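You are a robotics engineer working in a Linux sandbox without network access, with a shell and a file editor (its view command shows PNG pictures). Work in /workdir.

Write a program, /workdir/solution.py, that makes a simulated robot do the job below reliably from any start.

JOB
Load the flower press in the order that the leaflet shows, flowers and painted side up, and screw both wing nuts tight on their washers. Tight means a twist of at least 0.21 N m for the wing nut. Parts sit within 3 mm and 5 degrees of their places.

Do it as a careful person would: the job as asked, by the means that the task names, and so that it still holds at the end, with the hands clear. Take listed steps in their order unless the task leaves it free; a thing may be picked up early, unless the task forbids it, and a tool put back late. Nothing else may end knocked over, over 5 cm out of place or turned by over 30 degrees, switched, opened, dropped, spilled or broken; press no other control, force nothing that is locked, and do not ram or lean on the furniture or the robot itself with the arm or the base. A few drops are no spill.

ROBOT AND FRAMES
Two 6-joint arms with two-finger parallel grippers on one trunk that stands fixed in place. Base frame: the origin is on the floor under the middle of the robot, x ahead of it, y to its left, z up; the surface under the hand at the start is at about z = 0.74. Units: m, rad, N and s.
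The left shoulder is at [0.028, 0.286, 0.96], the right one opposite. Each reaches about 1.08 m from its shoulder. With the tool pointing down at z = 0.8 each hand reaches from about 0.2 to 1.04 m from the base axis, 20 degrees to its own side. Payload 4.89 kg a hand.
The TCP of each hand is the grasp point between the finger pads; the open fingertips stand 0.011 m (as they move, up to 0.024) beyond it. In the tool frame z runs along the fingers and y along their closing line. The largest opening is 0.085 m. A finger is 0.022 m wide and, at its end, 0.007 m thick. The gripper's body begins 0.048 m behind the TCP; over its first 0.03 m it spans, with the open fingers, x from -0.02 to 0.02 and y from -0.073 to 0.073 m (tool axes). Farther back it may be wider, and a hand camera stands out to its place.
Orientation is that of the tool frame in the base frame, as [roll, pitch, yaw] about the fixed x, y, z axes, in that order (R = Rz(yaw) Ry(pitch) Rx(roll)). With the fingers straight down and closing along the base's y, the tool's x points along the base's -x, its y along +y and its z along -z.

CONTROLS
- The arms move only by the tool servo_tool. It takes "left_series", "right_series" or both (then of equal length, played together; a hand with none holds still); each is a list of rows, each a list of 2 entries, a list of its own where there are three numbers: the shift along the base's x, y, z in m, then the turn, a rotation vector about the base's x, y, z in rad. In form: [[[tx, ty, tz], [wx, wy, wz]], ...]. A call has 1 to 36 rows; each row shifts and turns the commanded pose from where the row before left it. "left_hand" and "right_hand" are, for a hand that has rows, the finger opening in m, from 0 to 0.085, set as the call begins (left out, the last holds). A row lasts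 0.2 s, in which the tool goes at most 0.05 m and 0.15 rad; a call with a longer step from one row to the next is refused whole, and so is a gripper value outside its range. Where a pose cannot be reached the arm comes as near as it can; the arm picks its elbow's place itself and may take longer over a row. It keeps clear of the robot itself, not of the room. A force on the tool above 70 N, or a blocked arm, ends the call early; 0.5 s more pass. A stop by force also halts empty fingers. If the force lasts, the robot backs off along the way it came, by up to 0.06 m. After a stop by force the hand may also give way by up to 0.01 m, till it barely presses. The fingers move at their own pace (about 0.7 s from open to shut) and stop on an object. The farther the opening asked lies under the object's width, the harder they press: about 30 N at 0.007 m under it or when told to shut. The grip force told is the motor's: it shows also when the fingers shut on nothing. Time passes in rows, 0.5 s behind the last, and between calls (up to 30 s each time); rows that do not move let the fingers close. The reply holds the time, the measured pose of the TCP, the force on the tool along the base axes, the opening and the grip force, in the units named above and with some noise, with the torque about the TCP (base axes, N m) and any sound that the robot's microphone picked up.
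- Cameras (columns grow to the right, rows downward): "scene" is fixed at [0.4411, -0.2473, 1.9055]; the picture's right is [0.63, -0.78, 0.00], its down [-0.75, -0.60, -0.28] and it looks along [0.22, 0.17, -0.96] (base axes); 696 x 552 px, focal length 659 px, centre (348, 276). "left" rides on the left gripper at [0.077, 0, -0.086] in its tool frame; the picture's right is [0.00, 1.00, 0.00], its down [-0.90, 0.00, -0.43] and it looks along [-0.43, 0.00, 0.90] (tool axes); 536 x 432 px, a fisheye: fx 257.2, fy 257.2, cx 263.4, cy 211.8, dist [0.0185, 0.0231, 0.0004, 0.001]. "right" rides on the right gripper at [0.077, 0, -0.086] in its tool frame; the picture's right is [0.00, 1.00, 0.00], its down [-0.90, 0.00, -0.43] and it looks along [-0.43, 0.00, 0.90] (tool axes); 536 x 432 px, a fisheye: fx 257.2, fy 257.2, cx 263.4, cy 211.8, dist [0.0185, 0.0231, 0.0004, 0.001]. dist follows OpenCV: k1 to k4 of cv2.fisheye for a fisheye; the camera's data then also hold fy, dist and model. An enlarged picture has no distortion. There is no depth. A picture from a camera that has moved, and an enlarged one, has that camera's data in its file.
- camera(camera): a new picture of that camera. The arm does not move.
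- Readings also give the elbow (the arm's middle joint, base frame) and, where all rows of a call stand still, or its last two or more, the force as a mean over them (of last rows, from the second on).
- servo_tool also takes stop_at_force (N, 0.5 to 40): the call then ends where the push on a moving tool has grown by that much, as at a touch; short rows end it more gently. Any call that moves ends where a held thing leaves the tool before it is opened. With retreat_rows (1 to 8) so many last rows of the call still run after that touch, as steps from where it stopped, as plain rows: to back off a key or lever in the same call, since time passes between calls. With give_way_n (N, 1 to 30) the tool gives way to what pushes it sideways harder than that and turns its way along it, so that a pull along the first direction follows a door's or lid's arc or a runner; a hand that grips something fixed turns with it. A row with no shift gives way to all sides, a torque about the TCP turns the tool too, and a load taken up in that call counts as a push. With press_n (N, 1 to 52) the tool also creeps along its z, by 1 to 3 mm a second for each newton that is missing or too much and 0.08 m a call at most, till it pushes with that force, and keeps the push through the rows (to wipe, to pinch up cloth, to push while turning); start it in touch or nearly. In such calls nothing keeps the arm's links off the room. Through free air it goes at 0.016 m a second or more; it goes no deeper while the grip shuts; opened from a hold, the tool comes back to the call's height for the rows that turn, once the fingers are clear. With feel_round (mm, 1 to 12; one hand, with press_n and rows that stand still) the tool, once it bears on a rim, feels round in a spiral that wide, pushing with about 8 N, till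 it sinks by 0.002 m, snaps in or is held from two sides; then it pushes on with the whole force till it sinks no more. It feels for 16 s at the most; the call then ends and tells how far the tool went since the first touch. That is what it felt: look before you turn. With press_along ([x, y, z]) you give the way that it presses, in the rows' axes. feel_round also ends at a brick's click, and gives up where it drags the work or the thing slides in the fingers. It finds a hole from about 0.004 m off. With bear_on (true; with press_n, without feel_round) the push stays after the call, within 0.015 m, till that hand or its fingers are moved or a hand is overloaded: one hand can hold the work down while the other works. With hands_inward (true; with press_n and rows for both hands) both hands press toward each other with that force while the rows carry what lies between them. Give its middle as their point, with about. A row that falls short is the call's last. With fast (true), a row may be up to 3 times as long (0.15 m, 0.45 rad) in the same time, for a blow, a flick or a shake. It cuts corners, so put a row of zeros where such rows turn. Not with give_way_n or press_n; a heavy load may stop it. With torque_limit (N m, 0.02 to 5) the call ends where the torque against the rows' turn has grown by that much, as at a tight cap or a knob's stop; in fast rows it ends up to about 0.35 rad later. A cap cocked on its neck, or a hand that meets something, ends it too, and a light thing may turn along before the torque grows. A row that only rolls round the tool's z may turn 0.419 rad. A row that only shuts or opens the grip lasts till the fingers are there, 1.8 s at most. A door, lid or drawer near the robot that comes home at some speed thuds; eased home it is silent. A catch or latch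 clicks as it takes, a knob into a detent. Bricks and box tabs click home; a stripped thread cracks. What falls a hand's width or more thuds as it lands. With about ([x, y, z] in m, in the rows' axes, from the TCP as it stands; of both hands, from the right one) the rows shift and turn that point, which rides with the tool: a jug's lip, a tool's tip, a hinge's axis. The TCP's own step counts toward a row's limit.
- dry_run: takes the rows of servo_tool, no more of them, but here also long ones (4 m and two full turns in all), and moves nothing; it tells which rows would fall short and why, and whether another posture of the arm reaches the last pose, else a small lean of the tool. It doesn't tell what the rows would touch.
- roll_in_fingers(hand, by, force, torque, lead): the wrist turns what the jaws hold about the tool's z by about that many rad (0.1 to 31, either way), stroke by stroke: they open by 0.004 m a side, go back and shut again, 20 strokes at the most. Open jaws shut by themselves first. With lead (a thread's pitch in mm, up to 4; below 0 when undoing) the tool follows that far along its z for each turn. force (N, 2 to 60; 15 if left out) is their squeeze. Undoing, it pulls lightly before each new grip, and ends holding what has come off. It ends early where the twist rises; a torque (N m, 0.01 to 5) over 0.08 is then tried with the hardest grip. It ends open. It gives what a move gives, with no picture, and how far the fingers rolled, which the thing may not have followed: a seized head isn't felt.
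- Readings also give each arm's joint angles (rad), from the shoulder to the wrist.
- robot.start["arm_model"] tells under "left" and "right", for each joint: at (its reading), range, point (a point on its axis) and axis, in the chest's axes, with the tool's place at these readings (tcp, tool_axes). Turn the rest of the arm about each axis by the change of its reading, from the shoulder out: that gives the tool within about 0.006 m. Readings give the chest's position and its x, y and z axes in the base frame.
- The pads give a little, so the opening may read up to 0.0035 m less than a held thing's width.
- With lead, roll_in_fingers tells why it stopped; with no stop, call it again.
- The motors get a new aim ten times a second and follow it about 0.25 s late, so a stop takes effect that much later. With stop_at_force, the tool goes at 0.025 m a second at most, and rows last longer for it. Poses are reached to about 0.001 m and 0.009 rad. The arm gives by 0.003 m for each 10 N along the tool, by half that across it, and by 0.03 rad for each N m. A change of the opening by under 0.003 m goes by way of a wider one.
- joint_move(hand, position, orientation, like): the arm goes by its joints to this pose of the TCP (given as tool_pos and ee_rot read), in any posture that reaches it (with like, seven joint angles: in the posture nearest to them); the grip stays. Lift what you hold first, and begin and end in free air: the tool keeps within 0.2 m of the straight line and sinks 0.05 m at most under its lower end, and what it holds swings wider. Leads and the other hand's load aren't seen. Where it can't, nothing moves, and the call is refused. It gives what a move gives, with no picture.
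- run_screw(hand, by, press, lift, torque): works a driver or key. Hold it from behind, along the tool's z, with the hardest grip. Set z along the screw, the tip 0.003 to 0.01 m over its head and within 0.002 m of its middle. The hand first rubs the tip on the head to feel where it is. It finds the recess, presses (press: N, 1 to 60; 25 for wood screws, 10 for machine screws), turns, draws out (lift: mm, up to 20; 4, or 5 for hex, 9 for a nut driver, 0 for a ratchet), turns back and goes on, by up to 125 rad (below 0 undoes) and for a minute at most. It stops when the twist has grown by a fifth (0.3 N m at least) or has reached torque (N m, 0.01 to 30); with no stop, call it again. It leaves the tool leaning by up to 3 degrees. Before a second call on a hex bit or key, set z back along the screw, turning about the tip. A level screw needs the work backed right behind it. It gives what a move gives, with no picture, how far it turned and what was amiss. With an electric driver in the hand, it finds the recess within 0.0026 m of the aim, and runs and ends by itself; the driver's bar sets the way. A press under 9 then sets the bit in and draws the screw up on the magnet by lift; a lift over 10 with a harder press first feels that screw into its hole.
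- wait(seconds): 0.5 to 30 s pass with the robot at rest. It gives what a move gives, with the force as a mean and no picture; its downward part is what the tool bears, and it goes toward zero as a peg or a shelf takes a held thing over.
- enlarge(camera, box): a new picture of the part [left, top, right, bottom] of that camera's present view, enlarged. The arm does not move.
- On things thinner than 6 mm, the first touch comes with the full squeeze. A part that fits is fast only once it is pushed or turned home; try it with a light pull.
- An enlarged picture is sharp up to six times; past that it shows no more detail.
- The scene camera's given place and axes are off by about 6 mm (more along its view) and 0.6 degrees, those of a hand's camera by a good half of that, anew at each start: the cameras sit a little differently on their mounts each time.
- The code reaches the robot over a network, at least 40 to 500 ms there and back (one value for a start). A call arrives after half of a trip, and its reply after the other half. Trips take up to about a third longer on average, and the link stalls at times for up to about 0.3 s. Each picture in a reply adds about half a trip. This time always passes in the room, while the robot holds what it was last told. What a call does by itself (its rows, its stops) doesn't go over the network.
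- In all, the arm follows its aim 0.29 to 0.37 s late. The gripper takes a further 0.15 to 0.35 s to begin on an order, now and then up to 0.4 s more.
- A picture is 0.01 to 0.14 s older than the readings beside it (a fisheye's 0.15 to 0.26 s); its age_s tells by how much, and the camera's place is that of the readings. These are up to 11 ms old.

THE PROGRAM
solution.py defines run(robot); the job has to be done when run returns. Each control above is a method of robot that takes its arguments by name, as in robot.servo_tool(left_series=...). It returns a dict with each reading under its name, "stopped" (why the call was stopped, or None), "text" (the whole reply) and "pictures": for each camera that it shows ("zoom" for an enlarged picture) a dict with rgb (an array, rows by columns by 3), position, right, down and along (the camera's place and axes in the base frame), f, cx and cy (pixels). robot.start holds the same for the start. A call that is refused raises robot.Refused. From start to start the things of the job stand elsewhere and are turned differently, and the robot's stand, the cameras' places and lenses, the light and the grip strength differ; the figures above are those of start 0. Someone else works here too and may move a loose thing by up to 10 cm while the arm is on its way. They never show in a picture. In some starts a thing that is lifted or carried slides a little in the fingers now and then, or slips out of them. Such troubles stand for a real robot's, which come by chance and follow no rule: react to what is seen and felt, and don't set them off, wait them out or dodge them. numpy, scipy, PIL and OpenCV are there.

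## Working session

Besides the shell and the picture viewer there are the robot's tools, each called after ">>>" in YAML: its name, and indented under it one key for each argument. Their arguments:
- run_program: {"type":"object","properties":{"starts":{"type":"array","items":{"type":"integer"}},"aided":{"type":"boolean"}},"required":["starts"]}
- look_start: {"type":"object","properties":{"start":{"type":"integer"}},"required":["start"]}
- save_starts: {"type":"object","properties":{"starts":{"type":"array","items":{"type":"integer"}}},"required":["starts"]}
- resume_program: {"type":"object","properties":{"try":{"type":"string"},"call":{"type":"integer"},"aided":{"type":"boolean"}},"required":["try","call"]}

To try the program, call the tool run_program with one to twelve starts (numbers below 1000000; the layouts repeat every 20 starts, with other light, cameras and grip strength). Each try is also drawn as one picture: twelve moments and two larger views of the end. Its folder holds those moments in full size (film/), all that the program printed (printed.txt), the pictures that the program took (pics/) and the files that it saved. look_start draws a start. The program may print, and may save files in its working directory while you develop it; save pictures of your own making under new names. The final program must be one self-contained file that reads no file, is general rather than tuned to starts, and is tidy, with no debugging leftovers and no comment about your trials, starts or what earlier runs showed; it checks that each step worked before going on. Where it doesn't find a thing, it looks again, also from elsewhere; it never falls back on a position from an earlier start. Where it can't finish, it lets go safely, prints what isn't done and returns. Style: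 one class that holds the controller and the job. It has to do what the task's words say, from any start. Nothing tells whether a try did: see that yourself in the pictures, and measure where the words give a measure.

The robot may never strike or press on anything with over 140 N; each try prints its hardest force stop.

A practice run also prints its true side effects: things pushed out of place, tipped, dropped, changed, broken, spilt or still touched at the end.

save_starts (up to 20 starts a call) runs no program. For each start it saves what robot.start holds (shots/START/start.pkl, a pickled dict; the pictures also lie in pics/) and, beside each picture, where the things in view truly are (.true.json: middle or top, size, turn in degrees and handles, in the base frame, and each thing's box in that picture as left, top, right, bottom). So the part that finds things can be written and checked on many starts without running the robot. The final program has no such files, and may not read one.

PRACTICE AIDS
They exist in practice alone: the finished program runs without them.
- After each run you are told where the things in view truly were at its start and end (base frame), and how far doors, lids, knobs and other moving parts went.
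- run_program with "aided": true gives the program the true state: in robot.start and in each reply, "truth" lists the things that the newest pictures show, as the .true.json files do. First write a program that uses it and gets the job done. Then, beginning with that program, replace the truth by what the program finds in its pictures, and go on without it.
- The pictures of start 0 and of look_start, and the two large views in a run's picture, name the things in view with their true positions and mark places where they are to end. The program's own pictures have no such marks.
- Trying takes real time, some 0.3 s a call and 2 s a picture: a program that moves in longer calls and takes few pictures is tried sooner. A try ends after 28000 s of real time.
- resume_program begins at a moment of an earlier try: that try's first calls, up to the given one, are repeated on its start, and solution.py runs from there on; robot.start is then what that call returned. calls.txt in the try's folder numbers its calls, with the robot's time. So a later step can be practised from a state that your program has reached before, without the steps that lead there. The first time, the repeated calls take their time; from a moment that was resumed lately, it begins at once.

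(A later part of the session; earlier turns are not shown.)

```bash
cd /workdir; sed -n 1,520p dev/main.py
```

```text
"""Load the flower press in the leaflet's order and screw both wing nuts tight."""
import time
from collections import namedtuple
from contextlib import suppress
from itertools import islice, product

import cv2
import numpy as np
from scipy.spatial.transform import Rotation

# Steps 2 to 9 of the leaflet, from the bottom up; washers and wing nuts follow.
LAYERS = ("spacer", "flower blotter", "pink blotter", "spacer",
          "flower blotter", "pink blotter", "spacer", "top board")

# The kit's measures (m). A thing's pose is that of its top face, a nut's that of its hub's top.
TABLE_Z = 0.74
BASE_SIZE = (0.190, 0.090)
BASE_Z = TABLE_Z + 0.016
BASE_BEVEL = 0.0006
BOLT_X = 0.070
BOLT_LENGTH = 0.0445
BOLT_TIP_RADIUS = 0.002
SHEET_SIZE = (0.168, 0.054)
SHEET_HOLE_RADIUS = 0.00375
WASHER_RADIUS = 0.00895
HUB_RADIUS = 0.00646
BORE_RADIUS = 0.00336
NUT_SIZE = (0.031, 0.003)
WING_WIDTH = 0.0028
WING_SPAN = 0.032
FALLEN = 2.06
WING_CORNERS = ((0.0155, 0.001), (0.0161, 0.00725), (0.0138, 0.00935), (0.0103, 0.0094))
THICKNESS = {"spacer": 0.004, "flower blotter": 0.002, "pink blotter": 0.002, "top board": 0.009,
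             "washer": 0.0016, "wing nut": 0.008}
TRAY_REST_Z = TABLE_Z + 0.0215
LOOSE_Z = TABLE_Z + 0.013

WOOD_EDGE = np.array([1.0, 0.0, -1.0])

# Screwing: the twist aimed at (N m), the push that keeps the base from turning along (N), the headings
# between which the wrist strokes, and the openings at which the fingers drive the wings and pass round them.
TWIST = 0.36
HOLD_DOWN = 22
STROKE_START, STROKE_END = 1.75, -1.65
SLOT, ROUND_WINGS = 0.0045, 0.044

SIDE = {"left": 1, "right": -1}
REACH = 0.895
FARTHEST = 0.86
TRAVEL_Z = 0.845
CLEAR = 0.7
ARM_GIVE = 0.0003
FINGER_WIDTH = 0.022
STILL = [[0.0, 0.0, 0.0], [0.0, 0.0, 0.0]]
FINGERS_DOWN = np.diag([-1.0, 1, -1, 1])
FIXED = 1e-6
ALL_YAWS = np.radians(np.arange(-90, 90, 3))

Edges = namedtuple("Edges", "points part pixels across found")


class Setback(Exception):
    """A step did not go as it should and has to be started afresh."""


# ---------------------------------------------------------------- geometry

def frame(position=(0, 0, 0), yaw=0.0):
    return nudge(np.r_[position, 0, 0, yaw])


def nudge(step):
    """The pose given by a shift and a rotation vector."""
    pose = np.eye(4)
    pose[:3, :3] = cv2.Rodrigues(np.array(step[3:6], float))[0]
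    pose[:3, 3] = step[:3]
    return pose


def tipping(roll=0.0, pitch=0.0):
    return nudge((0, 0, 0, roll, pitch, 0))


def tool_frame(position, yaw=0.0):
    """Fingers down, closing across the heading yaw, the camera behind them."""
    return frame(position, yaw) @ FINGERS_DOWN


def eye_over(point, tool_z, yaw=0.0):
    """The tool pose at that height that puts the camera straight over a point."""
    return tool_frame((point[0] + 0.077 * np.cos(yaw), point[1] + 0.077 * np.sin(yaw), tool_z), yaw)


def step_between(start, end):
    """Shift and rotation vector, in base axes, that lead from one pose to another."""
    turn = Rotation.from_matrix(end[:3, :3] @ start[:3, :3].T).as_rotvec()
    return np.r_[end[:3, 3] - start[:3, 3], turn]


def shifted(pose, shift):
    return frame(shift) @ pose


def at_height(pose, z):
    return shifted(pose, (0, 0, z - pose[2, 3]))


def apply(pose, points):
    return np.asarray(points) @ pose[:3, :3].T + pose[:3, 3]


def inverse(pose):
    return np.linalg.inv(pose)


def distance(one, other):
    return np.linalg.norm(one[:3, 3] - other[:3, 3])


def yaw_of(pose):
    return np.arctan2(pose[1, 0], pose[0, 0])


def heading_of(tool):
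    return yaw_of(-tool)


def tilt_of(pose):
    return np.arccos(min(1.0, abs(pose[2, 2])))


def facing(pose, yaw):
    """A symmetric thing's pose, turned half round if it then points nearer to yaw."""
    return pose if np.cos(yaw_of(pose) - yaw) >= 0 else pose @ frame(yaw=np.pi)


def fingertip(opening):
    """How far the fingertips stand beyond the TCP."""
    return np.interp(opening, [0.018, 0.032, 0.054, 0.068, 0.085], [0.0243, 0.0232, 0.0201, 0.0166, 0.011])


def on_corners(pitch, opening):
    """The tool, tipped about its closing line, with the lower corners of its fingertips round the origin."""
    return tipping(pitch=pitch) @ tool_frame((-np.sign(pitch) * FINGER_WIDTH / 2, 0, fingertip(opening) - 0.0015))


def rows_through(poses, pace):
    """Rows that lead from pose to pose in straight lines, by at most pace (m) each."""
    rows = []
    for start, end in zip(poses, poses[1:]):
        step = step_between(start, end)
        count = int(np.ceil(max(1, np.linalg.norm(step[:3]) / pace, np.linalg.norm(step[3:]) / 0.14)))
        rows += [(step / count).reshape(2, 3).tolist()] * count
    return rows


def rising_row(rise):
    return [[[0.0, 0.0, float(rise)], [0.0, 0.0, 0.0]]]


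def rolling_rows(angle, pace):
    count = int(np.ceil(max(1, abs(angle) / pace)))
    return [[[0.0, 0.0, 0.0], [0.0, 0.0, float(angle / count)]]] * count


# ---------------------------------------------------------------- pictures

def project(view, points, camera=None):
    """Pixels at which a view shows points of the base frame."""
    camera = view["camera"] if camera is None else camera
    x, y, z = np.moveaxis((np.asarray(points) - camera[:3, 3]) @ camera[:3, :3], -1, 0)
    if view["dist"] is None:
        scale = 1 / np.maximum(z, 1e-6)
    else:
        radius = np.hypot(x, y)
        angle = np.arctan2(radius, z)
        scale = angle * np.polyval(np.r_[view["dist"][::-1], 1], angle ** 2) / np.maximum(radius, 1e-12)
    return np.stack([x * scale, y * scale], -1) * view["focal"] + view["centre"]


def sample(image, pixels):
    pixels = np.asarray(pixels, np.float32)
    return cv2.remap(image, pixels[..., 0], pixels[..., 1], cv2.INTER_LINEAR)


def covered(view, pose, size=SHEET_SIZE):
    """The view with one more rectangle that hides what lies behind it."""
    return dict(view, covers=view["covers"] + [(pose, size)])


def in_sight(view, points, margin=3):
    """Which points lie in the picture, behind neither the gripper nor a cover."""
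    pixels = project(view, points)
    height, width = view["image"].shape[:2]
    clear = np.all((pixels > margin) & (pixels < np.array([width, height]) - 1 - margin), -1)
    if view["dist"] is not None:
        clear &= np.linalg.norm(pixels - view["centre"], axis=-1) < 0.535 * width
    to_tool = inverse(view["tool"])
    eye = apply(to_tool, view["camera"][:3, 3])
    ray = apply(to_tool, points) - eye
    spare = 0.55 / view["focal"][0]
    for x in (0.011 + spare, 0.0, -0.011 - spare):
        share = (x - eye[0]) / np.minimum(ray[..., 0], -1e-9)
        y, z = np.abs(eye[1] + share * ray[..., 1]), eye[2] + share * ray[..., 2]
        finger = (z < fingertip(view["opening"]) + spare) & (y > view["opening"] / 2 - spare) & (y < 0.08)
        clear &= ~((share < 1) & (finger | (z < -0.052)))
    for pose, size in view["covers"]:
        eye = apply(inverse(pose), view["camera"][:3, 3])
        ray = apply(inverse(pose), points) - eye
        hit = eye[:2] - ray[..., :2] * (eye[2] / np.minimum(ray[..., 2:], -1e-9))
        clear &= np.any(np.abs(hit) > np.array(size) / 2 + 0.0008, -1)
    return clear


def tones(rgb):
    """Lightness, redness and yellowness of each pixel; the grey table has none of the last two."""
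    logs = np.log(rgb + 6)
    return logs.mean(-1), logs[..., 0] - logs[..., 1], logs[..., 1] - logs[..., 2]


def grey_gains(rgb):
    """The gains that make a picture's table a mid grey: the commonest hue, cooler ones preferred to wood."""
    height, width = rgb.shape[:2]
    part = rgb[:height * 3 // 5, width // 5:-width // 5].astype(np.float32)
    light, red, yellow = tones(part)
    bright = light > 4.3
    hues = np.linspace(-0.3, 0.3, 61)
    counts = np.histogram2d(red[bright], yellow[bright], [np.r_[hues - 0.005, 0.305]] * 2)[0]
    counts = cv2.GaussianBlur(counts, (0, 0), 1.5) * np.exp(-(hues[:, None] + hues) / 0.2)
    row, column = np.unravel_index(counts.argmax(), counts.shape)
    grey = bright & (np.hypot(red - hues[row], yellow - hues[column]) < 0.06)
    return (145 / np.median(part[grey], axis=0)).astype(np.float32)


def exposure(rgb):
    """How much brighter than usual the grey in a picture is."""
    light, red, yellow = tones(rgb[::3, ::3])
    grey = (np.abs(red) < 0.1) & (np.abs(yellow) < 0.1) & (light > 4.4)
    return np.exp(np.median(light[grey])) / 156 if grey.mean() > 0.1 else 1.0


def likeness(rgb, kind):
    """How much each pixel looks like the top of that kind of thing, from 0 to 1."""
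    light, red, yellow = tones(rgb)
    if kind == "spacer":
        return np.exp(-(red - 0.31) ** 2 / (2 * 0.07 ** 2) - (yellow - 0.36) ** 2 / (2 * 0.13 ** 2))
    if kind == "pink blotter":
        return np.clip((red - 0.08) / 0.08, 0, 1) * np.clip((0.05 - yellow) / 0.08, 0, 1) * (yellow > -0.35)
    if kind == "base":
        return np.clip((red - 0.1) / 0.1, 0, 1) * np.clip((yellow - 0.08) / 0.1, 0, 1)
    if kind == "top board":
        return np.clip(-7.4 * red - 0.4, 0, 1) * (yellow > 0.05)
    if kind == "wing nut":
        return np.clip((yellow - 0.6 * np.abs(red)) / 0.5, 0, 1) * (red > -0.05) * (light > 3.3)
    grey = np.exp(-(red ** 2 + yellow ** 2) / (2 * 0.1 ** 2))
    if kind == "flower blotter":
        petal = ((yellow < -0.25) | (yellow > 0.8)) & (light > 4)
        return np.maximum(grey * np.clip((light - 4.9) / 0.35, 0, 1), petal)
    return grey


def plan_view(view, near, reach, pixel):
    """A level square round near, as if seen from straight above: its places, their colours and which of them show."""
    half = round(reach / pixel)
    steps = np.arange(-half, half + 1) * pixel
    places = np.stack(np.broadcast_arrays(steps[None, :], steps[:, None], 0.0), -1) + near
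    rgb = sample(view["image"], project(view, places))
    return places, rgb, in_sight(view, places) & (rgb.max(-1) > 30)


def peaks(scores, yaws, places, radius, size, least):
    """The poses and scores of a plan view's best places within a radius, each clear of those before it."""
    middle = places[len(places) // 2, len(places) // 2]
    scores[(np.linalg.norm(places - middle, axis=-1) > radius) | (places[..., 0] > FARTHEST)] = 0
    while scores.max() > least:
        _, peak, _, (column, row) = cv2.minMaxLoc(scores)
        pose = frame(places[row, column], yaws[row, column])
        yield pose, peak
        scores[np.all(np.abs(apply(inverse(pose), places)[..., :2]) < np.add(size, 0.01) * 0.7, -1)] = 0


def find_rings(view, kind, near, radius, pixel, least):
    """Washers or nuts round near, by their round rim and bore and by their colour, the clearest first."""
    def mean(layer, weights, phases=1):
        return cv2.filter2D(layer.astype(np.float32), -1, (weights * phases / weights.sum()).astype(np.float32))

    rim, faint, telling = (WASHER_RADIUS, 0.03, 0.3) if kind == "washer" else (HUB_RADIUS, 0.08, 1.0)
    places, rgb, seen = plan_view(view, near, radius + 0.02, pixel)
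    logs = np.log(rgb + 20)
    slopes = (cv2.Sobel(logs, -1, 1, 0) + 1j * cv2.Sobel(logs, -1, 0, 1)) / (8000 * pixel)
    lines = seen * (slopes ** 2).sum(-1) / ((np.abs(slopes) ** 2).sum(-1) + faint ** 2)
    steps = np.arange(-round(0.02 / pixel), round(0.02 / pixel) + 1) * pixel
    out, angle = np.hypot(steps[None, :], steps[:, None]), np.arctan2(steps[:, None], steps[None, :])
    colour = telling * np.where(seen, likeness(rgb, kind), 1)
    scores = mean(colour, out < rim) - mean(colour, (out > rim + 0.003) & (out < 0.02))
    for share, edge, blur in ((0.65, rim, 0.0012), (0.35, BORE_RADIUS, 0.0008)):
        ring = np.exp(-0.5 * ((out - edge) / blur) ** 2)
        scores += share * (mean(lines.real, ring, np.cos(2 * angle)) + mean(lines.imag, ring, np.sin(2 * angle)))
    return peaks(scores * (mean(seen, out < rim + 0.003) > 0.8), 0 * scores, places, radius, (0.018, 0.018), least)


def find_rectangles(view, kind, size, near, radius, yaws, pixel, least):
    """Level rectangles round near that stand out in their kind's colour, the clearest first.

    Of the base only the margin counts that the stack leaves free, and it has the table round it.
    """
    def box_sum(layers, size):
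        box = tuple(2 * round(side / pixel / 2 - 0.5) + 1 for side in size)
        return cv2.boxFilter(layers, -1, box, normalize=False), np.prod(box)

    places, rgb, seen = plan_view(view, near, radius + 0.6 * size[0] + 0.01, pixel)
    half = len(places) // 2
    inside = likeness(rgb, kind)
    around = 1 - likeness(rgb, "table") if kind == "base" else inside
    layers = np.dstack([inside * seen, seen, around * seen]).astype(np.float32)
    best, best_yaw = np.zeros(seen.shape, np.float32), np.zeros(seen.shape)
    for yaw in yaws:
        turn = cv2.getRotationMatrix2D((half, half), np.degrees(yaw), 1)
        turned = cv2.warpAffine(layers, turn, seen.shape)
        inner, inner_area = box_sum(turned, size)
        ring, ring_area = box_sum(turned, np.add(size, 0.016))
        ring, ring_area = ring - inner, ring_area - inner_area
        if kind == "base":
            stack, stack_area = box_sum(turned, SHEET_SIZE)
            inner, inner_area = inner - stack, inner_area - stack_area
        contrast = (inner[..., 0] / np.maximum(inner[..., 1], 0.8 * inner_area)
                    - ring[..., 2] / np.maximum(ring[..., 1], 1)) * (ring[..., 1] > 0.5 * ring_area)
        contrast = cv2.warpAffine(contrast.astype(np.float32), turn, seen.shape,
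                                  flags=cv2.INTER_LINEAR | cv2.WARP_INVERSE_MAP)
        best_yaw[contrast > best] = yaw
        best = np.maximum(best, contrast)
    return peaks(best, best_yaw, places, radius, size, least)


# ---------------------------------------------------------------- outlines
# An outline is a list of parts for a given eye; a part holds points with their
# outward and lengthwise directions.

def rectangle_sides(size, z=0.0):
    sides = []
    for sign in (-1, 1):
        sides.append([(x, sign * size[1] / 2, z, 0, sign, 0, 1, 0, 0)
                      for x in np.linspace(-1, 1, 41) * (size[0] / 2 - 0.006)])
        sides.append([(sign * size[0] / 2, y, z, sign, 0, 0, 0, 1, 0)
                      for y in np.linspace(-1, 1, 21) * (size[1] / 2 - 0.006)])
    return [np.reshape(side, (-1, 3, 3)) for side in sides]


def circle(radius, count, centre=(0, 0, 0), hole=False):
    angle = (np.arange(count) + 0.5) * 2 * np.pi / count
    out = np.c_[np.cos(angle), np.sin(angle), 0 * angle]
    return np.stack([centre + radius * out, -out if hole else out, np.cross([0, 0, 1], out)], 1)


def faces(part, eye):
    """Where the wall under an edge is turned to the eye."""
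    return np.sum((eye - part[:, 0]) * part[:, 1], -1) > 0


def base_outline(eye):
    return [side[~faces(side, eye)] for side in rectangle_sides(np.array(BASE_SIZE) - BASE_BEVEL, -BASE_BEVEL)]


def sheet_outline(kind):
    """Sides and holes. A blotter's wall has the colour of its top, so there the lower edge shows."""
    def outline(eye):
        parts = rectangle_sides(SHEET_SIZE) + [circle(SHEET_HOLE_RADIUS, 16, (x, 0, 0), hole=True)
                                               for x in (-BOLT_X, BOLT_X)]
        for part in parts:
            part[faces(part, eye), 0, 2] = -THICKNESS[kind] * ("blotter" in kind)
        return parts
    return outline


def bolt_outline(eye):
    return np.split(circle(BOLT_TIP_RADIUS, 32), 4)


def washer_outline(eye):
    parts = []
    for top in (circle(WASHER_RADIUS, 64), circle(BORE_RADIUS, 32, hole=True)):
        top[faces(top, eye), 0, 2] = -THICKNESS["washer"]
        parts += [top[top[:, 0, 0] < 0], top[top[:, 0, 0] > 0]]
    return parts


def nut_outline(eye):
    """From above: the hub's rim to both sides of the wings, the bore and the wings' flanks."""
    rim = circle(HUB_RADIUS, 48)
    flanks = [(end * x, side * WING_WIDTH / 2, 0.007, 0, side, 0, 1, 0, 0)
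              for end, side, x in product((-1, 1), (-1, 1), np.linspace(0.009, 0.0145, 5))]
    return [rim[rim[:, 0, 1] > 0.0025], rim[rim[:, 0, 1] < -0.0025],
            circle(BORE_RADIUS, 24, hole=True), np.reshape(flanks, (-1, 3, 3))]


def held_nut_outline(eye):
    """What shows between shut fingers: the corners of both wings and the hub's foot."""
    def corners(end, chosen):
        return np.reshape([(end * x, y, z, end, 0, 0, 0, 1, 0)
                           for x, z in chosen for y in (-0.0005, 0, 0.0005)], (-1, 3, 3))
    foot = circle(HUB_RADIUS, 64, (0, 0, -THICKNESS["wing nut"]))
    return [corners(-1, WING_CORNERS[:3]), corners(1, WING_CORNERS[2:]),
            foot[(foot[:, 0, 0] < -0.003) & (np.abs(foot[:, 0, 1]) > 0.0022)]]


# ---------------------------------------------------------------- edge fitting

def find_edges(view, outline, pose, reach, falling=None):
    """Look across an outline for the picture's edges, reach pixels to either side.

    With falling, only edges count where that mix of colours drops outward.
    Returns None if too little of the outline is in sight.
    """
    parts = outline(apply(inverse(pose), view["camera"][:3, 3]))
    edge, part = np.concatenate(parts), np.repeat(np.arange(len(parts)), [len(part) for part in parts])
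    shown = in_sight(view, apply(pose, edge[:, 0]), reach + 3)
    edge, part = edge[shown], part[shown]
    if len(edge) < 12:
        return None
    pixels = project(view, apply(pose, edge[:, 0]))
    outward, along = (project(view, apply(pose, edge[:, 0] + 1e-4 * edge[:, k])) - pixels for k in (1, 2))
    along /= np.linalg.norm(along, axis=1, keepdims=True)
    across = along[:, ::-1] * [1, -1]
    across *= np.where(np.sum(across * outward, 1, keepdims=True) < 0, -1, 1)
    steps = np.arange(-reach - 1.5, reach + 1.6, 0.5)
    lines = pixels[:, None] + across[:, None] * steps[:, None]
    profile = sum(sample(view["smooth"], lines + k * along[:, None]) for k in (-1.2, 0, 1.2)) / 3
    slope, steps = profile[:, 4:] - profile[:, :-4], steps[3:-3]
    strength = np.linalg.norm(slope, axis=2) if falling is None else np.maximum(-slope @ falling, 0)
    before, here, after = strength[:, :-2], strength[:, 1:-1], strength[:, 2:]
    merit = np.sqrt(here) * (here >= before) * (here > after) * np.exp(-0.5 * (steps / reach) ** 2)
    pick = np.arange(len(edge)), np.argmax(merit, 1)
    bend = np.minimum(before[pick] - 2 * here[pick] + after[pick], -1e-6)
    offset = steps[pick[1]] + 0.25 * (before[pick] - after[pick]) / bend
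    return Edges(edge[:, 0], part, pixels + across * offset[:, None], across, (merit[pick] > 0) & (here[pick] > 6))


def edge_misses(view, edges, pose, camera=None):
    """How many pixels the outline at a pose lies beside each edge that was found."""
    beside = project(view, apply(pose, edges.points), camera) - edges.pixels
    return np.sum(beside * edges.across, 1)[edges.found]


def robust_solve(misses, spread, scale, start=0.0):
    """The step that makes misses small, outliers aside, each part kept to about its spread."""
    spread = np.asarray(spread, float)
    step = start / spread
    for _ in range(5):
        miss = misses(step * spread)
        slopes = np.stack([(misses((step + 1e-3 * unit) * spread) - miss) / 1e-3
                           for unit in np.eye(len(step))], 1)
        weighted = slopes.T / (scale ** 2 + miss ** 2)
        step -= np.linalg.solve(weighted @ slopes + np.eye(len(step)), weighted @ miss + step)
    return step * spread


def fit_outline(view, outline, start, spread, reaches, falling=None, parts=3):
    """Move a pose till its outline lies on the picture's edges.

    Returns the pose and its support: the mean share that lies on edges, over the parts in sight,
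    of which there should be at least so many.
    """
    pose, step = start, np.zeros(6)
    for reach in reaches:
        edges = find_edges(view, outline, pose, reach, falling)
        if edges is None or edges.found.sum() < 12:
            return start, 0.0
        step = robust_solve(lambda step: edge_misses(view, edges, start @ nudge(step)), spread, reach / 5, step)
        pose = start @ nudge(step)
    on_edge = np.abs(edge_misses(view, edges, pose)) < (0.7 if view["dist"] is not None else 1.2)
    counts = np.bincount(edges.part)
    shares = np.bincount(edges.part[edges.found], on_edge, len(counts))[counts >= 6] / counts[counts >= 6]
    return pose, shares.sum() / max(len(shares), parts)


def best_fit(view, outline, starts, spread, reaches, parts=3):
    """The best supported of the fits from several starts; a later one has to be clearly better."""
    best = (starts[0], 0.0)
    for start in starts:
        fit = fit_outline(view, outline, start, spread, reaches, parts=parts)
        if fit[1] > best[1] + 0.06:
            best = fit
        if best[1] > 0.82:
            break
    return best


def face_colour(view, kind, sheet):
    """How much a sheet's face, along both its sides, has the colour of its kind."""
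    face = apply(sheet, [(x, y, 0) for x in np.linspace(-0.06, 0.06, 25) for y in (-0.022, -0.017, 0.017, 0.022)])
    return likeness(sample(view["image"], project(view, face)[None]), kind).mean()


def tipped(view, pose):
    """Poses of a sheet that look much like this level one: lower or higher, and aslant."""
    ray = pose[:3, 3] - view["camera"][:3, 3]
    slants = product((0, -0.3, 0.3, -0.65, 0.65), (0, -0.12, 0.12, -0.28, 0.28), (0, -0.008, -0.018, 0.012, 0.025))
    return [shifted(pose, ray * rise / ray[2]) @ tipping(roll, pitch) for roll, pitch, rise in slants]


def fit_sheet(view, kind, rough):
    """A sheet's pose and support, from a level guess. One that lies aslant or partly hidden takes a wider search."""
    outline, spread = sheet_outline(kind), [0.004, 0.004, 0.008, 0.06, 0.05, 0.04]
    starts = [pose for y in (0, -0.011, 0.011) for pose in tipped(view, rough @ frame((0, y, 0)))]
    sheet, support = best_fit(view, outline, starts, spread, (7, 5, 3, 2), 5)
    if support < 0.82:
        starts = [sheet] + tipped(view, frame(sheet[:3, 3], yaw_of(sheet)))
        return best_fit(view, outline, starts, spread, (4, 3, 2), 5)
    return sheet, support


def fallen_nut(view, rough):
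    """The pose of a nut that lies on its side, from how its brass is spread; None if there is no such patch."""
    places, rgb, _ = plan_view(view, rough[:3, 3], 0.03, 0.0005)
    mask = cv2.morphologyEx((likeness(rgb, "wing nut") > 0.6).astype(np.uint8), cv2.MORPH_CLOSE, np.ones((5, 5)))
    count, patches, stats, _ = cv2.connectedComponentsWithStats(mask)
    if count < 2:
        return None
    brass = places[patches == 1 + stats[1:, cv2.CC_STAT_AREA].argmax()]
    wings = np.linalg.svd(brass - brass.mean(0), full_matrices=False)[2][0]
```

```bash
cd /workdir; sed -n 520,950p dev/main.py
```

```text
    wings = np.linalg.svd(brass - brass.mean(0), full_matrices=False)[2][0]
    pose = frame(brass.mean(0), np.arctan2(wings[1], wings[0]))
    x, y, _ = apply(inverse(pose), brass).T
    foot = y[np.abs(x) < 0.006].mean()
    if not (0.027 < np.ptp(x) < 0.037 and 600 < len(brass) < 1800 and abs(foot) > 0.001):
        return None
    return pose @ frame(yaw=np.pi * (foot < 0)) @ tipping(FALLEN)


def slid(pose, shifts, sinks, pitches):
    """Poses that a held thing may have slid to, the nearest first."""
    slides = sorted(product(shifts, sinks, pitches), key=lambda s: abs(s[0]) + abs(s[1]) + 0.03 * abs(s[2]))
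    return [pose @ nudge((x, 0, -z, 0, pitch, 0)) for x, z, pitch in slides]


class FlowerPress:
    """The controller and the job. One hand works at a time while the other waits aside."""

    def __init__(self, robot):
        self.robot = robot
        self.state = robot.start
        self.hand = "left"
        self.mount = {hand: np.eye(4) for hand in SIDE}
        self.balance = {hand: grey_gains(robot.start["pictures"][hand]["rgb"]) for hand in SIDE}
        self.base = None
        self.layers = []
        self.stack = 0.0
        self.held = None
        self.source = None
        self.trail = np.empty((0, 2))
        self.attempts = 0
        self.spoilt = []
        self.missed = None
        self.right_edge = 0.0
        self.far_edge = 0.0

    def note(self, *words):
        pass

    # ------------------------------------------------------------ moving

    def reading(self, name):
        return self.state[f"{self.hand}_{name}"]

    def tool(self):
        pose = frame(self.reading("tool_pos"))
        pose[:3, :3] = Rotation.from_euler("xyz", self.reading("ee_rot")).as_matrix()
        return pose

    def from_shoulder(self, pose, hand):
        """The level way from an arm's first axis to a pose."""
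        axis = np.add(self.robot.start["arm_model"][hand]["point"][0], self.robot.start["chest position"])
        return pose[:2, 3] - axis[:2]

    def stretch(self, pose, hand):
        return np.linalg.norm(self.from_shoulder(pose, hand))

    def wall_lean(self, pose):
        """The lean that keeps the forearm off the wall, where the tool goes farther to the right than the sheets lay."""
        return tipping(-np.clip(5 * (self.right_edge - pose[1, 3]), 0, 0.45))

    def servo(self, rows, grip=None, **options):
        """Play rows; returns why they were stopped, or None."""
        if grip is not None:
            options[self.hand + "_hand"] = float(grip)
        for first in range(0, len(rows), 36):
            self.state = self.robot.servo_tool(**{self.hand + "_series": rows[first:first + 36]}, **options)
            if self.state["stopped"]:
                self.note("stopped:", self.state["stopped"][:90], self.reading("tool_pos"))
                break
        if self.held is not None and "left the tool" in (self.state["stopped"] or ""):
            self.lose_hold()
        return self.state["stopped"]

    def move(self, *poses, pace=0.04, grip=None):
        """Go through free air in straight lines."""
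        stopped = self.servo(rows_through([self.tool(), *poses], pace) + [STILL], grip)
        if stopped or distance(self.tool(), poses[-1]) > 0.012:
            raise Setback(stopped or "a pose is out of reach")

    def travel(self, pose, grip=None):
        """Go to a pose by way of a height at which nothing stands in the way."""
        if self.tool()[2, 3] < TRAVEL_Z - 0.008:
            self.move(at_height(self.tool(), TRAVEL_Z), pace=0.025)
        here, high = self.tool(), at_height(pose, max(TRAVEL_Z, pose[2, 3]))
        route = [high, pose] if pose[2, 3] < TRAVEL_Z else [pose]
        if abs(heading_of(here) - heading_of(pose)) > 2.5:
            route.insert(0, tool_frame((here[:3, 3] + high[:3, 3]) / 2, (heading_of(here) + heading_of(pose)) / 2))
        self.move(*route, grip=grip)

    def carry(self, place):
        """Lift the held thing, gently at first, and take it to a place, with the fingertips above the bolts."""
        thing, goal = self.tool() @ self.held, place @ inverse(self.held)
        clear = BASE_Z + BOLT_LENGTH + fingertip(self.reading("width")) + 0.005 + 0.04 * tilt_of(goal)
        place = shifted(place, (0, 0, max(0, clear - goal[2, 3])))
        free = at_height(thing, np.clip(place[2, 3], thing[2, 3], thing[2, 3] + 0.012))
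        high = at_height(thing, max(thing[2, 3], place[2, 3] + 0.06 * tilt_of(thing)))
        half = frame((high[:3, 3] + place[:3, 3]) / 2, (yaw_of(high) + yaw_of(place)) / 2)
        route = [pose @ inverse(self.held) for pose in (thing, free, high, half, place)]
        if self.servo(rows_through(route[:2], 0.006) + rows_through(route[1:], 0.04) + [STILL]):
            raise Setback(self.state["stopped"])

    def advance(self, pose, pace, force):
        """Go straight to a pose or to a touch; returns how far above the pose the tool stays."""
        self.servo(rows_through([self.tool(), pose], pace), stop_at_force=force)
        return self.tool()[2, 3] - pose[2, 3]

    def lower(self, z, pace, force):
        return self.advance(at_height(self.tool(), z), pace, force)

    def settle(self, pose, within, lever=0.0):
        """Correct the aim till the measured tool stands at the pose; lever is the held thing's half length."""
        for attempt in range(8):
            miss = step_between(self.tool(), pose)
            off = np.linalg.norm(miss[:2]) + lever * abs(miss[5])
            arrived = off < within * (1 + attempt / 6) and abs(miss[2]) < 0.0015
            if arrived or np.linalg.norm(self.reading("wrist_force")) > 4:
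                break
            share = 1.0 if np.linalg.norm(miss[:3]) > 0.003 else 0.8
            if self.servo(rows_through([np.eye(4), nudge(share * miss)], 0.02)):
                raise Setback(self.state["stopped"])
        self.note("settled", attempt, np.round(miss * 1000, 1))

    def reach_down(self, pose, clear, opening):
        """Feel down to a pose, taking aim at the shift clear from it; returns how far above it the tool stays."""
        above = shifted(pose, clear)
        self.travel(at_height(above, max(TRAVEL_Z, above[2, 3])), opening)
        if self.advance(above, 0.005, 4) < 0.003 or not self.state["stopped"]:
            self.settle(above, 0.0008, 0.04)
            self.advance(pose, 0.003, 3)
        return self.tool()[2, 3] - pose[2, 3]

    def load(self):
        """The weight that hangs on the tool, as a mean at rest."""
        self.servo([STILL] * 4)
        return -self.reading("wrist_force")[2]

    def grip(self, opening):
        self.servo([STILL], opening)

    def park(self):
        self.travel(tool_frame((0.46, SIDE[self.hand] * 0.44, 1.0)))

    def use(self, hand):
        if hand != self.hand:
            self.park()
            self.hand = hand

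    # ------------------------------------------------------------ looking

    def as_view(self, picture):
        given = np.eye(4)
        given[:3] = np.c_[picture["right"], picture["down"], picture["along"], picture["position"]]
        image = picture["rgb"].astype(np.float32) * self.balance[self.hand]
        fisheye = picture.get("model") == "fisheye"
        if fisheye:
            image /= exposure(image)
        return {"image": image, "smooth": cv2.GaussianBlur(image, (0, 0), 0.7),
                "given": given, "camera": given @ self.mount[self.hand],
                "focal": np.array([picture["f"], picture.get("fy", picture["f"])]),
                "centre": np.array([picture["cx"], picture["cy"]]) - 0.5,
                "dist": np.array(picture["dist"]) if fisheye else None,
                "tool": self.tool(), "opening": self.reading("width"), "covers": []}

    def look(self):
        time.sleep(0.2)
        self.state = {**self.state, **self.robot.camera(camera=self.hand)}
        return self.as_view(self.state["pictures"][self.hand])

    def look_from(self, pose):
        """A view from a pose, or from as near to it as the arm reaches; an empty hand opens wide."""
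        way = self.from_shoulder(pose, self.hand)
        beyond = max(0, np.linalg.norm(way) - REACH + 0.3 * (pose[2, 3] - TRAVEL_Z))
        self.travel(shifted(pose, np.r_[-beyond * way / np.linalg.norm(way), 0]), 0.085 if self.held is None else None)
        return self.look()

    def look_closely(self, view, point, half=45):
        """An enlarged picture of a point that the view shows."""
        height, width = view["image"].shape[:2]
        x, y = np.clip(project(view, point), half, [width - half, height - half]).astype(int).tolist()
        reply = self.robot.enlarge(camera=self.hand, box=[x - half, y - half, x + half, y + half])
        return self.as_view(reply["pictures"]["zoom"])

    # ------------------------------------------------------------ the base

    def top(self, above=0.0):
        """The pose of the stack's top face, or of a place above it."""
        return self.base @ frame((0, 0, self.stack + above))

    def bolt(self, end):
        return self.base @ frame((end * BOLT_X, 0, BOLT_LENGTH))

    def fit_base(self, view, pose, sides, sink=FIXED, reaches=(10, 6, 3, 2)):
        """The base's pose near a guess, or None unless so many of its sides show there."""
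        if any(len(side) == 0 for side in base_outline(apply(inverse(pose), view["camera"][:3, 3]))):
            sides = min(sides, 2)
        view = covered(view, pose @ frame((0, 0, self.stack)))
        pose, support = fit_outline(view, base_outline, pose, [0.004, 0.004, sink, FIXED, FIXED, 0.04],
                                    reaches, WOOD_EDGE, sides)
        self.note("base", np.round(pose[:3, 3], 4), round(yaw_of(pose), 4), "support", round(support, 2), sides)
        return pose if support > 0.7 else None

    def base_guesses(self, view, near, radius, yaws, least):
        """Rough poses of the base with their contrasts: by the layer that tops it, then by its own wood."""
        tops = [(kind, SHEET_SIZE, BASE_Z + self.stack) for kind in self.layers[-1:]]
        for kind, size, z in tops + [("base", BASE_SIZE, BASE_Z)]:
            found = find_rectangles(view, kind, size, np.r_[near, z], radius, yaws, 0.002, least)
            yield from ((at_height(pose, BASE_Z), contrast) for pose, contrast in islice(found, 2))

    def spot_base(self, view, rough, sides):
        """The base's pose within a few centimetres of a rough one, or None."""
        yaws = yaw_of(rough) + np.radians(np.arange(-16, 17, 2))
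        for pose, _ in self.base_guesses(view, rough[:2, 3], 0.03, yaws, 0.3):
            pose = self.fit_base(view, pose, sides, 0.005)
            if pose is not None:
                return pose
        return None

    def look_over(self, base, x):
        """A view from straight above a point of the base's middle line, the base across the picture."""
        heading = yaw_of(facing(base @ frame(yaw=np.pi / 2), 0.6 * SIDE[self.hand]))
        return self.look_from(eye_over(apply(base, (x, 0, 0)), TRAVEL_Z + 0.005, heading))

    def search_base(self):
        """Look over the table for the base and make sure of both its ends from close by."""
        spots = [(0.63, 0.0), (0.47, 0.0), (0.72, 0.0), (0.62, 0.14), (0.62, -0.14), (0.45, 0.14), (0.45, -0.14)]
        if self.base is not None:
            spots.sort(key=lambda spot: np.linalg.norm(self.base[:2, 3] - spot))
        for spot in spots:
            view = self.look_from(eye_over(spot, 1.0))
            for pose, contrast in self.base_guesses(view, spot, 0.28, ALL_YAWS, 0.45):
                self.note("base contrast", np.round(pose[:2, 3], 3), round(contrast, 2))
                if self.base is not None and distance(pose, self.base) > 0.14:
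                    continue
                pose = facing(pose, 0.0 if self.base is None else yaw_of(self.base))
                pose = self.spot_base(self.look_over(pose, -BOLT_X), pose, 3)
                if pose is not None and self.fit_base(self.look_over(pose, BOLT_X), pose, 3, 0.005) is not None:
                    self.base = at_height(pose, BASE_Z)
                    return
        raise Setback("the press base is not in sight")

    def calibrate(self, hand):
        """Find how a hand's camera sits on its mount, from views of the base from several sides."""
        self.use(hand)
        self.search_base()
        sightings = []
        for yaw, back, tool_z in ((1.45, 0.03, 0.85), (0.7, 0.05, 0.94), (0.0, 0.05, 0.87),
                                  (-0.7, 0.0, 0.93), (-1.45, 0.02, 0.85)):
            view = self.look_from(eye_over(self.base[:3, 3], tool_z, yaw * SIDE[hand]) @ frame((back, 0, 0)))
            pose = self.spot_base(view, self.base, 2)
            if pose is None:
                raise Setback("the press base has moved")
            sightings.append((view, find_edges(view, base_outline, pose, 2, WOOD_EDGE)))

        def misses(step):
            base = self.base @ frame(step[6:9], step[9])
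            return np.concatenate([edge_misses(view, edges, base, view["given"] @ nudge(step))
                                   for view, edges in sightings])

        spread = [0.005] * 3 + [0.007] * 3 + [0.01, 0.01, 0.00005, 0.05]
        step = np.zeros(len(spread))
        for scale in (10, 2, 0.5, 0.3):
            step = robust_solve(misses, spread, scale, step)
        self.note("calibration", self.hand, np.round(step * 1000, 2), "median miss", np.median(np.abs(misses(step))), np.mean(np.abs(misses(step)) < 0.6))
        if np.mean(np.abs(misses(step)) < 0.6) < 0.85:
            raise Setback("the views of the press base do not agree")
        self.mount[hand] = nudge(step)
        self.base = self.base @ frame((step[6], step[7], 0), step[9])

    def inspect(self, x):
        """Measure the base from above a point of it, searching for it if it has moved; returns the view."""
        for _ in range(3):
            view = self.look_over(self.base, x)
            pose = self.fit_base(view, self.base, 3)
            if pose is not None:
                self.base = pose
                return view
            pose = self.spot_base(view, self.base, 3)
            if pose is None:
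                self.search_base()
            else:
                self.base = at_height(pose, BASE_Z)
        raise Setback("the press base cannot be measured")

    def measure_bolt(self, end):
        view = self.inspect(end * BOLT_X)
        rough = self.bolt(end)
        starts = [shifted(rough, (x, y, 0)) for x, y in product((0, -0.0012, 0.0012), repeat=2)]
        tip, support = best_fit(self.look_closely(view, rough[:3, 3]), bolt_outline, starts,
                                [0.001, 0.001, FIXED, FIXED, FIXED, FIXED], (8, 5, 3), 4)
        self.note("bolt", np.round(tip[:3, 3], 4), np.round((tip - rough)[:3, 3] * 1000, 2), "support", round(support, 2))
        return (tip if support > 0.7 else rough)[:3, 3]

    # ------------------------------------------------------------ finding loose things

    def spot(self, view, kind, near, radius):
        """Rough poses and scores of loose things of a kind round the point near, the likeliest first."""
        close = radius < 0.1
        if kind in LAYERS:
            found = find_rectangles(view, kind, SHEET_SIZE, near, radius, ALL_YAWS, 0.002, 0.3 if close else 0.4)
        else:
            rings = find_rings(view, kind, near, radius, 0.0005 if close else 0.001, 0.4 if kind == "washer" else 0.5)
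            found = ((self.grounded(view, kind, pose), score) for pose, score in rings)
            found = ((pose, score) for pose, score in found if not self.on_bolt(pose))
        found = list(islice(((pose, score) for pose, score in found if score > CLEAR or self.among_things(pose, kind)), 4))
        self.note(kind, [(np.round(p[:3, 3], 3).tolist(), round(yaw_of(p), 2), round(c, 2)) for p, c in found])
        return found

    def among_things(self, pose, kind):
        """Whether a place lies about where the sheets lay, and so neither on the leaflet nor at the wall."""
        x, y = pose[:2, 3]
        return not self.layers or x < self.far_edge + 0.12 and (kind in LAYERS or y > self.right_edge - 0.05)

    def grounded(self, view, kind, pose):
        """A washer's or a nut's rough pose, moved along the line of sight onto the press or down to the table."""
        ray = pose[:3, 3] - view["camera"][:3, 3]
        for z, size in ((BASE_Z + self.stack, SHEET_SIZE), (BASE_Z, BASE_SIZE)):
            moved = shifted(pose, ray * (z + THICKNESS[kind] - pose[2, 3]) / ray[2])
            if np.all(np.abs((inverse(self.base) @ moved)[:2, 3]) < np.array(size) / 2):
                return moved
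        return shifted(pose, ray * (LOOSE_Z - pose[2, 3]) / ray[2])

    def find(self, kind, hands):
        """Look over the table, first where a part was lost; the hand that finds one stays in use.

        A washer or a nut that shows only faintly, and not along the way of a lost one, is left to a second round.
        """
        level = TRAY_REST_Z + THICKNESS[kind] if kind in LAYERS else LOOSE_Z
        spots = [(hand, (x, SIDE[hand] * y), 1.0, 0.36, least) for least in (CLEAR * (kind not in LAYERS), 0)
                 for x, y in ((0.57, 0.30), (0.68, 0.26), (0.43, 0.24), (0.55, 0.06)) for hand in hands]
        trail, self.trail = self.trail, np.empty((0, 2))
        if len(trail):
            spots.insert(0, (self.hand, trail.mean(0), 0.98, 0.26, spots[0][-1]))
        for hand, (x, y), tool_z, radius, least in spots:
            self.use(hand)
            found = self.spot(self.look_from(eye_over((x, y), tool_z)), kind, np.array([x + 0.03, y, level]), radius)
            found = [(rough, score + np.any(np.linalg.norm(trail - rough[:2, 3], axis=1) < 0.04)) for rough, score in found]
            for rough, score in sorted(found, key=lambda guess: -guess[1]):
                if score > least and self.stretch(rough, hand) < REACH + 0.02:
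                    thing = self.measure_sheet(kind, rough) if kind in LAYERS else self.measure_small(kind, rough)
                    if thing is not None:
                        return thing
        raise Setback(f"no {kind} is in sight")

    def on_bolt(self, pose):
        return any(np.linalg.norm((pose - self.bolt(end))[:2, 3]) < 0.011 for end in (-1, 1))

    def measure_sheet(self, kind, rough):
        """A sheet from straight above, level or aslant; None if it does not show there."""
        for _ in range(3):
            rough = facing(rough, 0.0)
            view = self.look_from(tool_frame(np.r_[rough[:2, 3], TRAVEL_Z], yaw_of(rough)))
            found = self.spot(view, kind, rough[:3, 3], 0.04)
            if not found:
                return None
            before, rough = rough, facing(found[0][0], yaw_of(rough))
            if distance(before, rough) < 0.015:
                break
        sheet, support = fit_sheet(view, kind, rough)
        self.note("sheet", np.round(sheet[:3, 3], 4), round(yaw_of(sheet), 3), "tilt", np.round(sheet[2, :2], 3), "support", round(support, 2), "colour", round(face_colour(view, kind, sheet), 2))
        if support < 0.68 or face_colour(view, kind, sheet) < 0.3:
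            return None
        return sheet if tilt_of(sheet) > 0.06 else frame(sheet[:3, 3], yaw_of(sheet))

    def measure_small(self, kind, rough):
        """A washer or a wing nut from straight above, the hand clear of leaflet and wall; None if it does not show."""
        for _ in range(3):
            x, y = rough[:2, 3]
            heading = 1.5 if y < self.right_edge + 0.09 else 1.5 * SIDE[self.hand] * (x > 0.6)
            pose, eye = eye_over((x, y), TRAVEL_Z, heading), frame((x, y, TRAVEL_Z + 0.086))
            view = self.look_from(eye @ self.wall_lean(pose) @ inverse(eye) @ pose)
            found = self.spot(view, kind, rough[:3, 3], 0.03)
            if not found:
                return None
            before, rough = rough, found[0][0]
            if distance(before, rough) < 0.012:
                break
        view = self.look_closely(view, rough[:3, 3])
        thing = self.fit_small(view, kind, rough)
        return fallen_nut(view, rough) if thing is None and kind == "wing nut" else thing

    def fit_small(self, view, kind, rough):
        """A washer or a standing nut at about a rough pose, from an enlarged picture; or None."""
        outline, turn = washer_outline, FIXED
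        if kind == "wing nut":
            outline, turn = nut_outline, 0.1
            for wings, _ in islice(find_rectangles(view, kind, NUT_SIZE, rough[:3, 3], 0.002, ALL_YAWS, 0.0004, 0.0), 1):
                rough = frame(rough[:3, 3], yaw_of(wings))
        ray = rough[:3, 3] - view["camera"][:3, 3]
        shifts = sorted(product((0, -0.0015, 0.0015), repeat=2), key=np.linalg.norm)
        starts = [shifted(rough, (x, y, 0) + ray * rise / ray[2]) for x, y in shifts for rise in (0, 0.01, -0.01)]
        pose, support = best_fit(view, outline, starts, [0.003, 0.003, 0.01, FIXED, FIXED, turn], (14, 8, 4, 2), 4)
        self.note("small", kind, np.round(pose[:3, 3], 4), round(yaw_of(pose), 3), "support", round(support, 2))
        return pose if support > 0.62 and abs(pose[2, 3] - rough[2, 3]) < 0.022 else None

    # ------------------------------------------------------------ holding

    def take(self, thing, width, opening, depth, least, along=0.0, lean=np.eye(4)):
        """Grip a thing across its width; returns False if the fingers cannot get down beside it.

        The fingertips go depth below its top face, or at least least where they meet something. Square on, they
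        would ride over a thin edge that lies on a surface, so there the hand tips and bites with their corners.
        """
        upright = frame(apply(thing, (along, 0, 0))) @ lean @ frame(yaw=yaw_of(thing))
        low, high = np.sort(apply(inverse(upright) @ thing, [(along, -width / 2, 0), (along, width / 2, 0)])[:, 2])
        up, squeeze = upright[:3, 2], 0.008
        goal = upright @ tool_frame((0, 0, low - depth + fingertip(opening)))
        depth -= self.reach_down(goal, up * (high - low + max(depth, 0.008) + 0.004), opening)
        self.note("take depth", round(depth, 4), "along", along, "lean", round(tilt_of(lean), 2))
        if depth < least:
            return False
        if depth < 0.0045 and width > WING_WIDTH:
            goal, squeeze = upright @ frame((0, 0, low - depth - 0.003)) @ on_corners(-0.45, opening), 0.005
            short = self.reach_down(goal, up * (high - low + 0.013), opening)
            self.note("tipped: short", round(short, 4))
        self.clasp(thing, width, squeeze)
        return True

    def clasp(self, thing, width, squeeze):
        """Shut the fingers on a thing, to so much under its width."""
        self.grip(max(width - squeeze, 0))
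        self.source = self.tool()
        self.held = inverse(self.source) @ thing
        self.held[1, 3] = 0
        self.note("grip", self.reading("width"), self.reading("grasp_force"), self.reading("wrist_force"), np.round(self.held[:3, 3] * 1000, 2))
        self.missed = None if self.grips(width) else thing
        self.check_hold(width)

    def grips(self, width):
        return max(0.85 * width - 0.002, 0.0012) < self.reading("width") < width + 0.002 and self.reading("grasp_force") > 5
```

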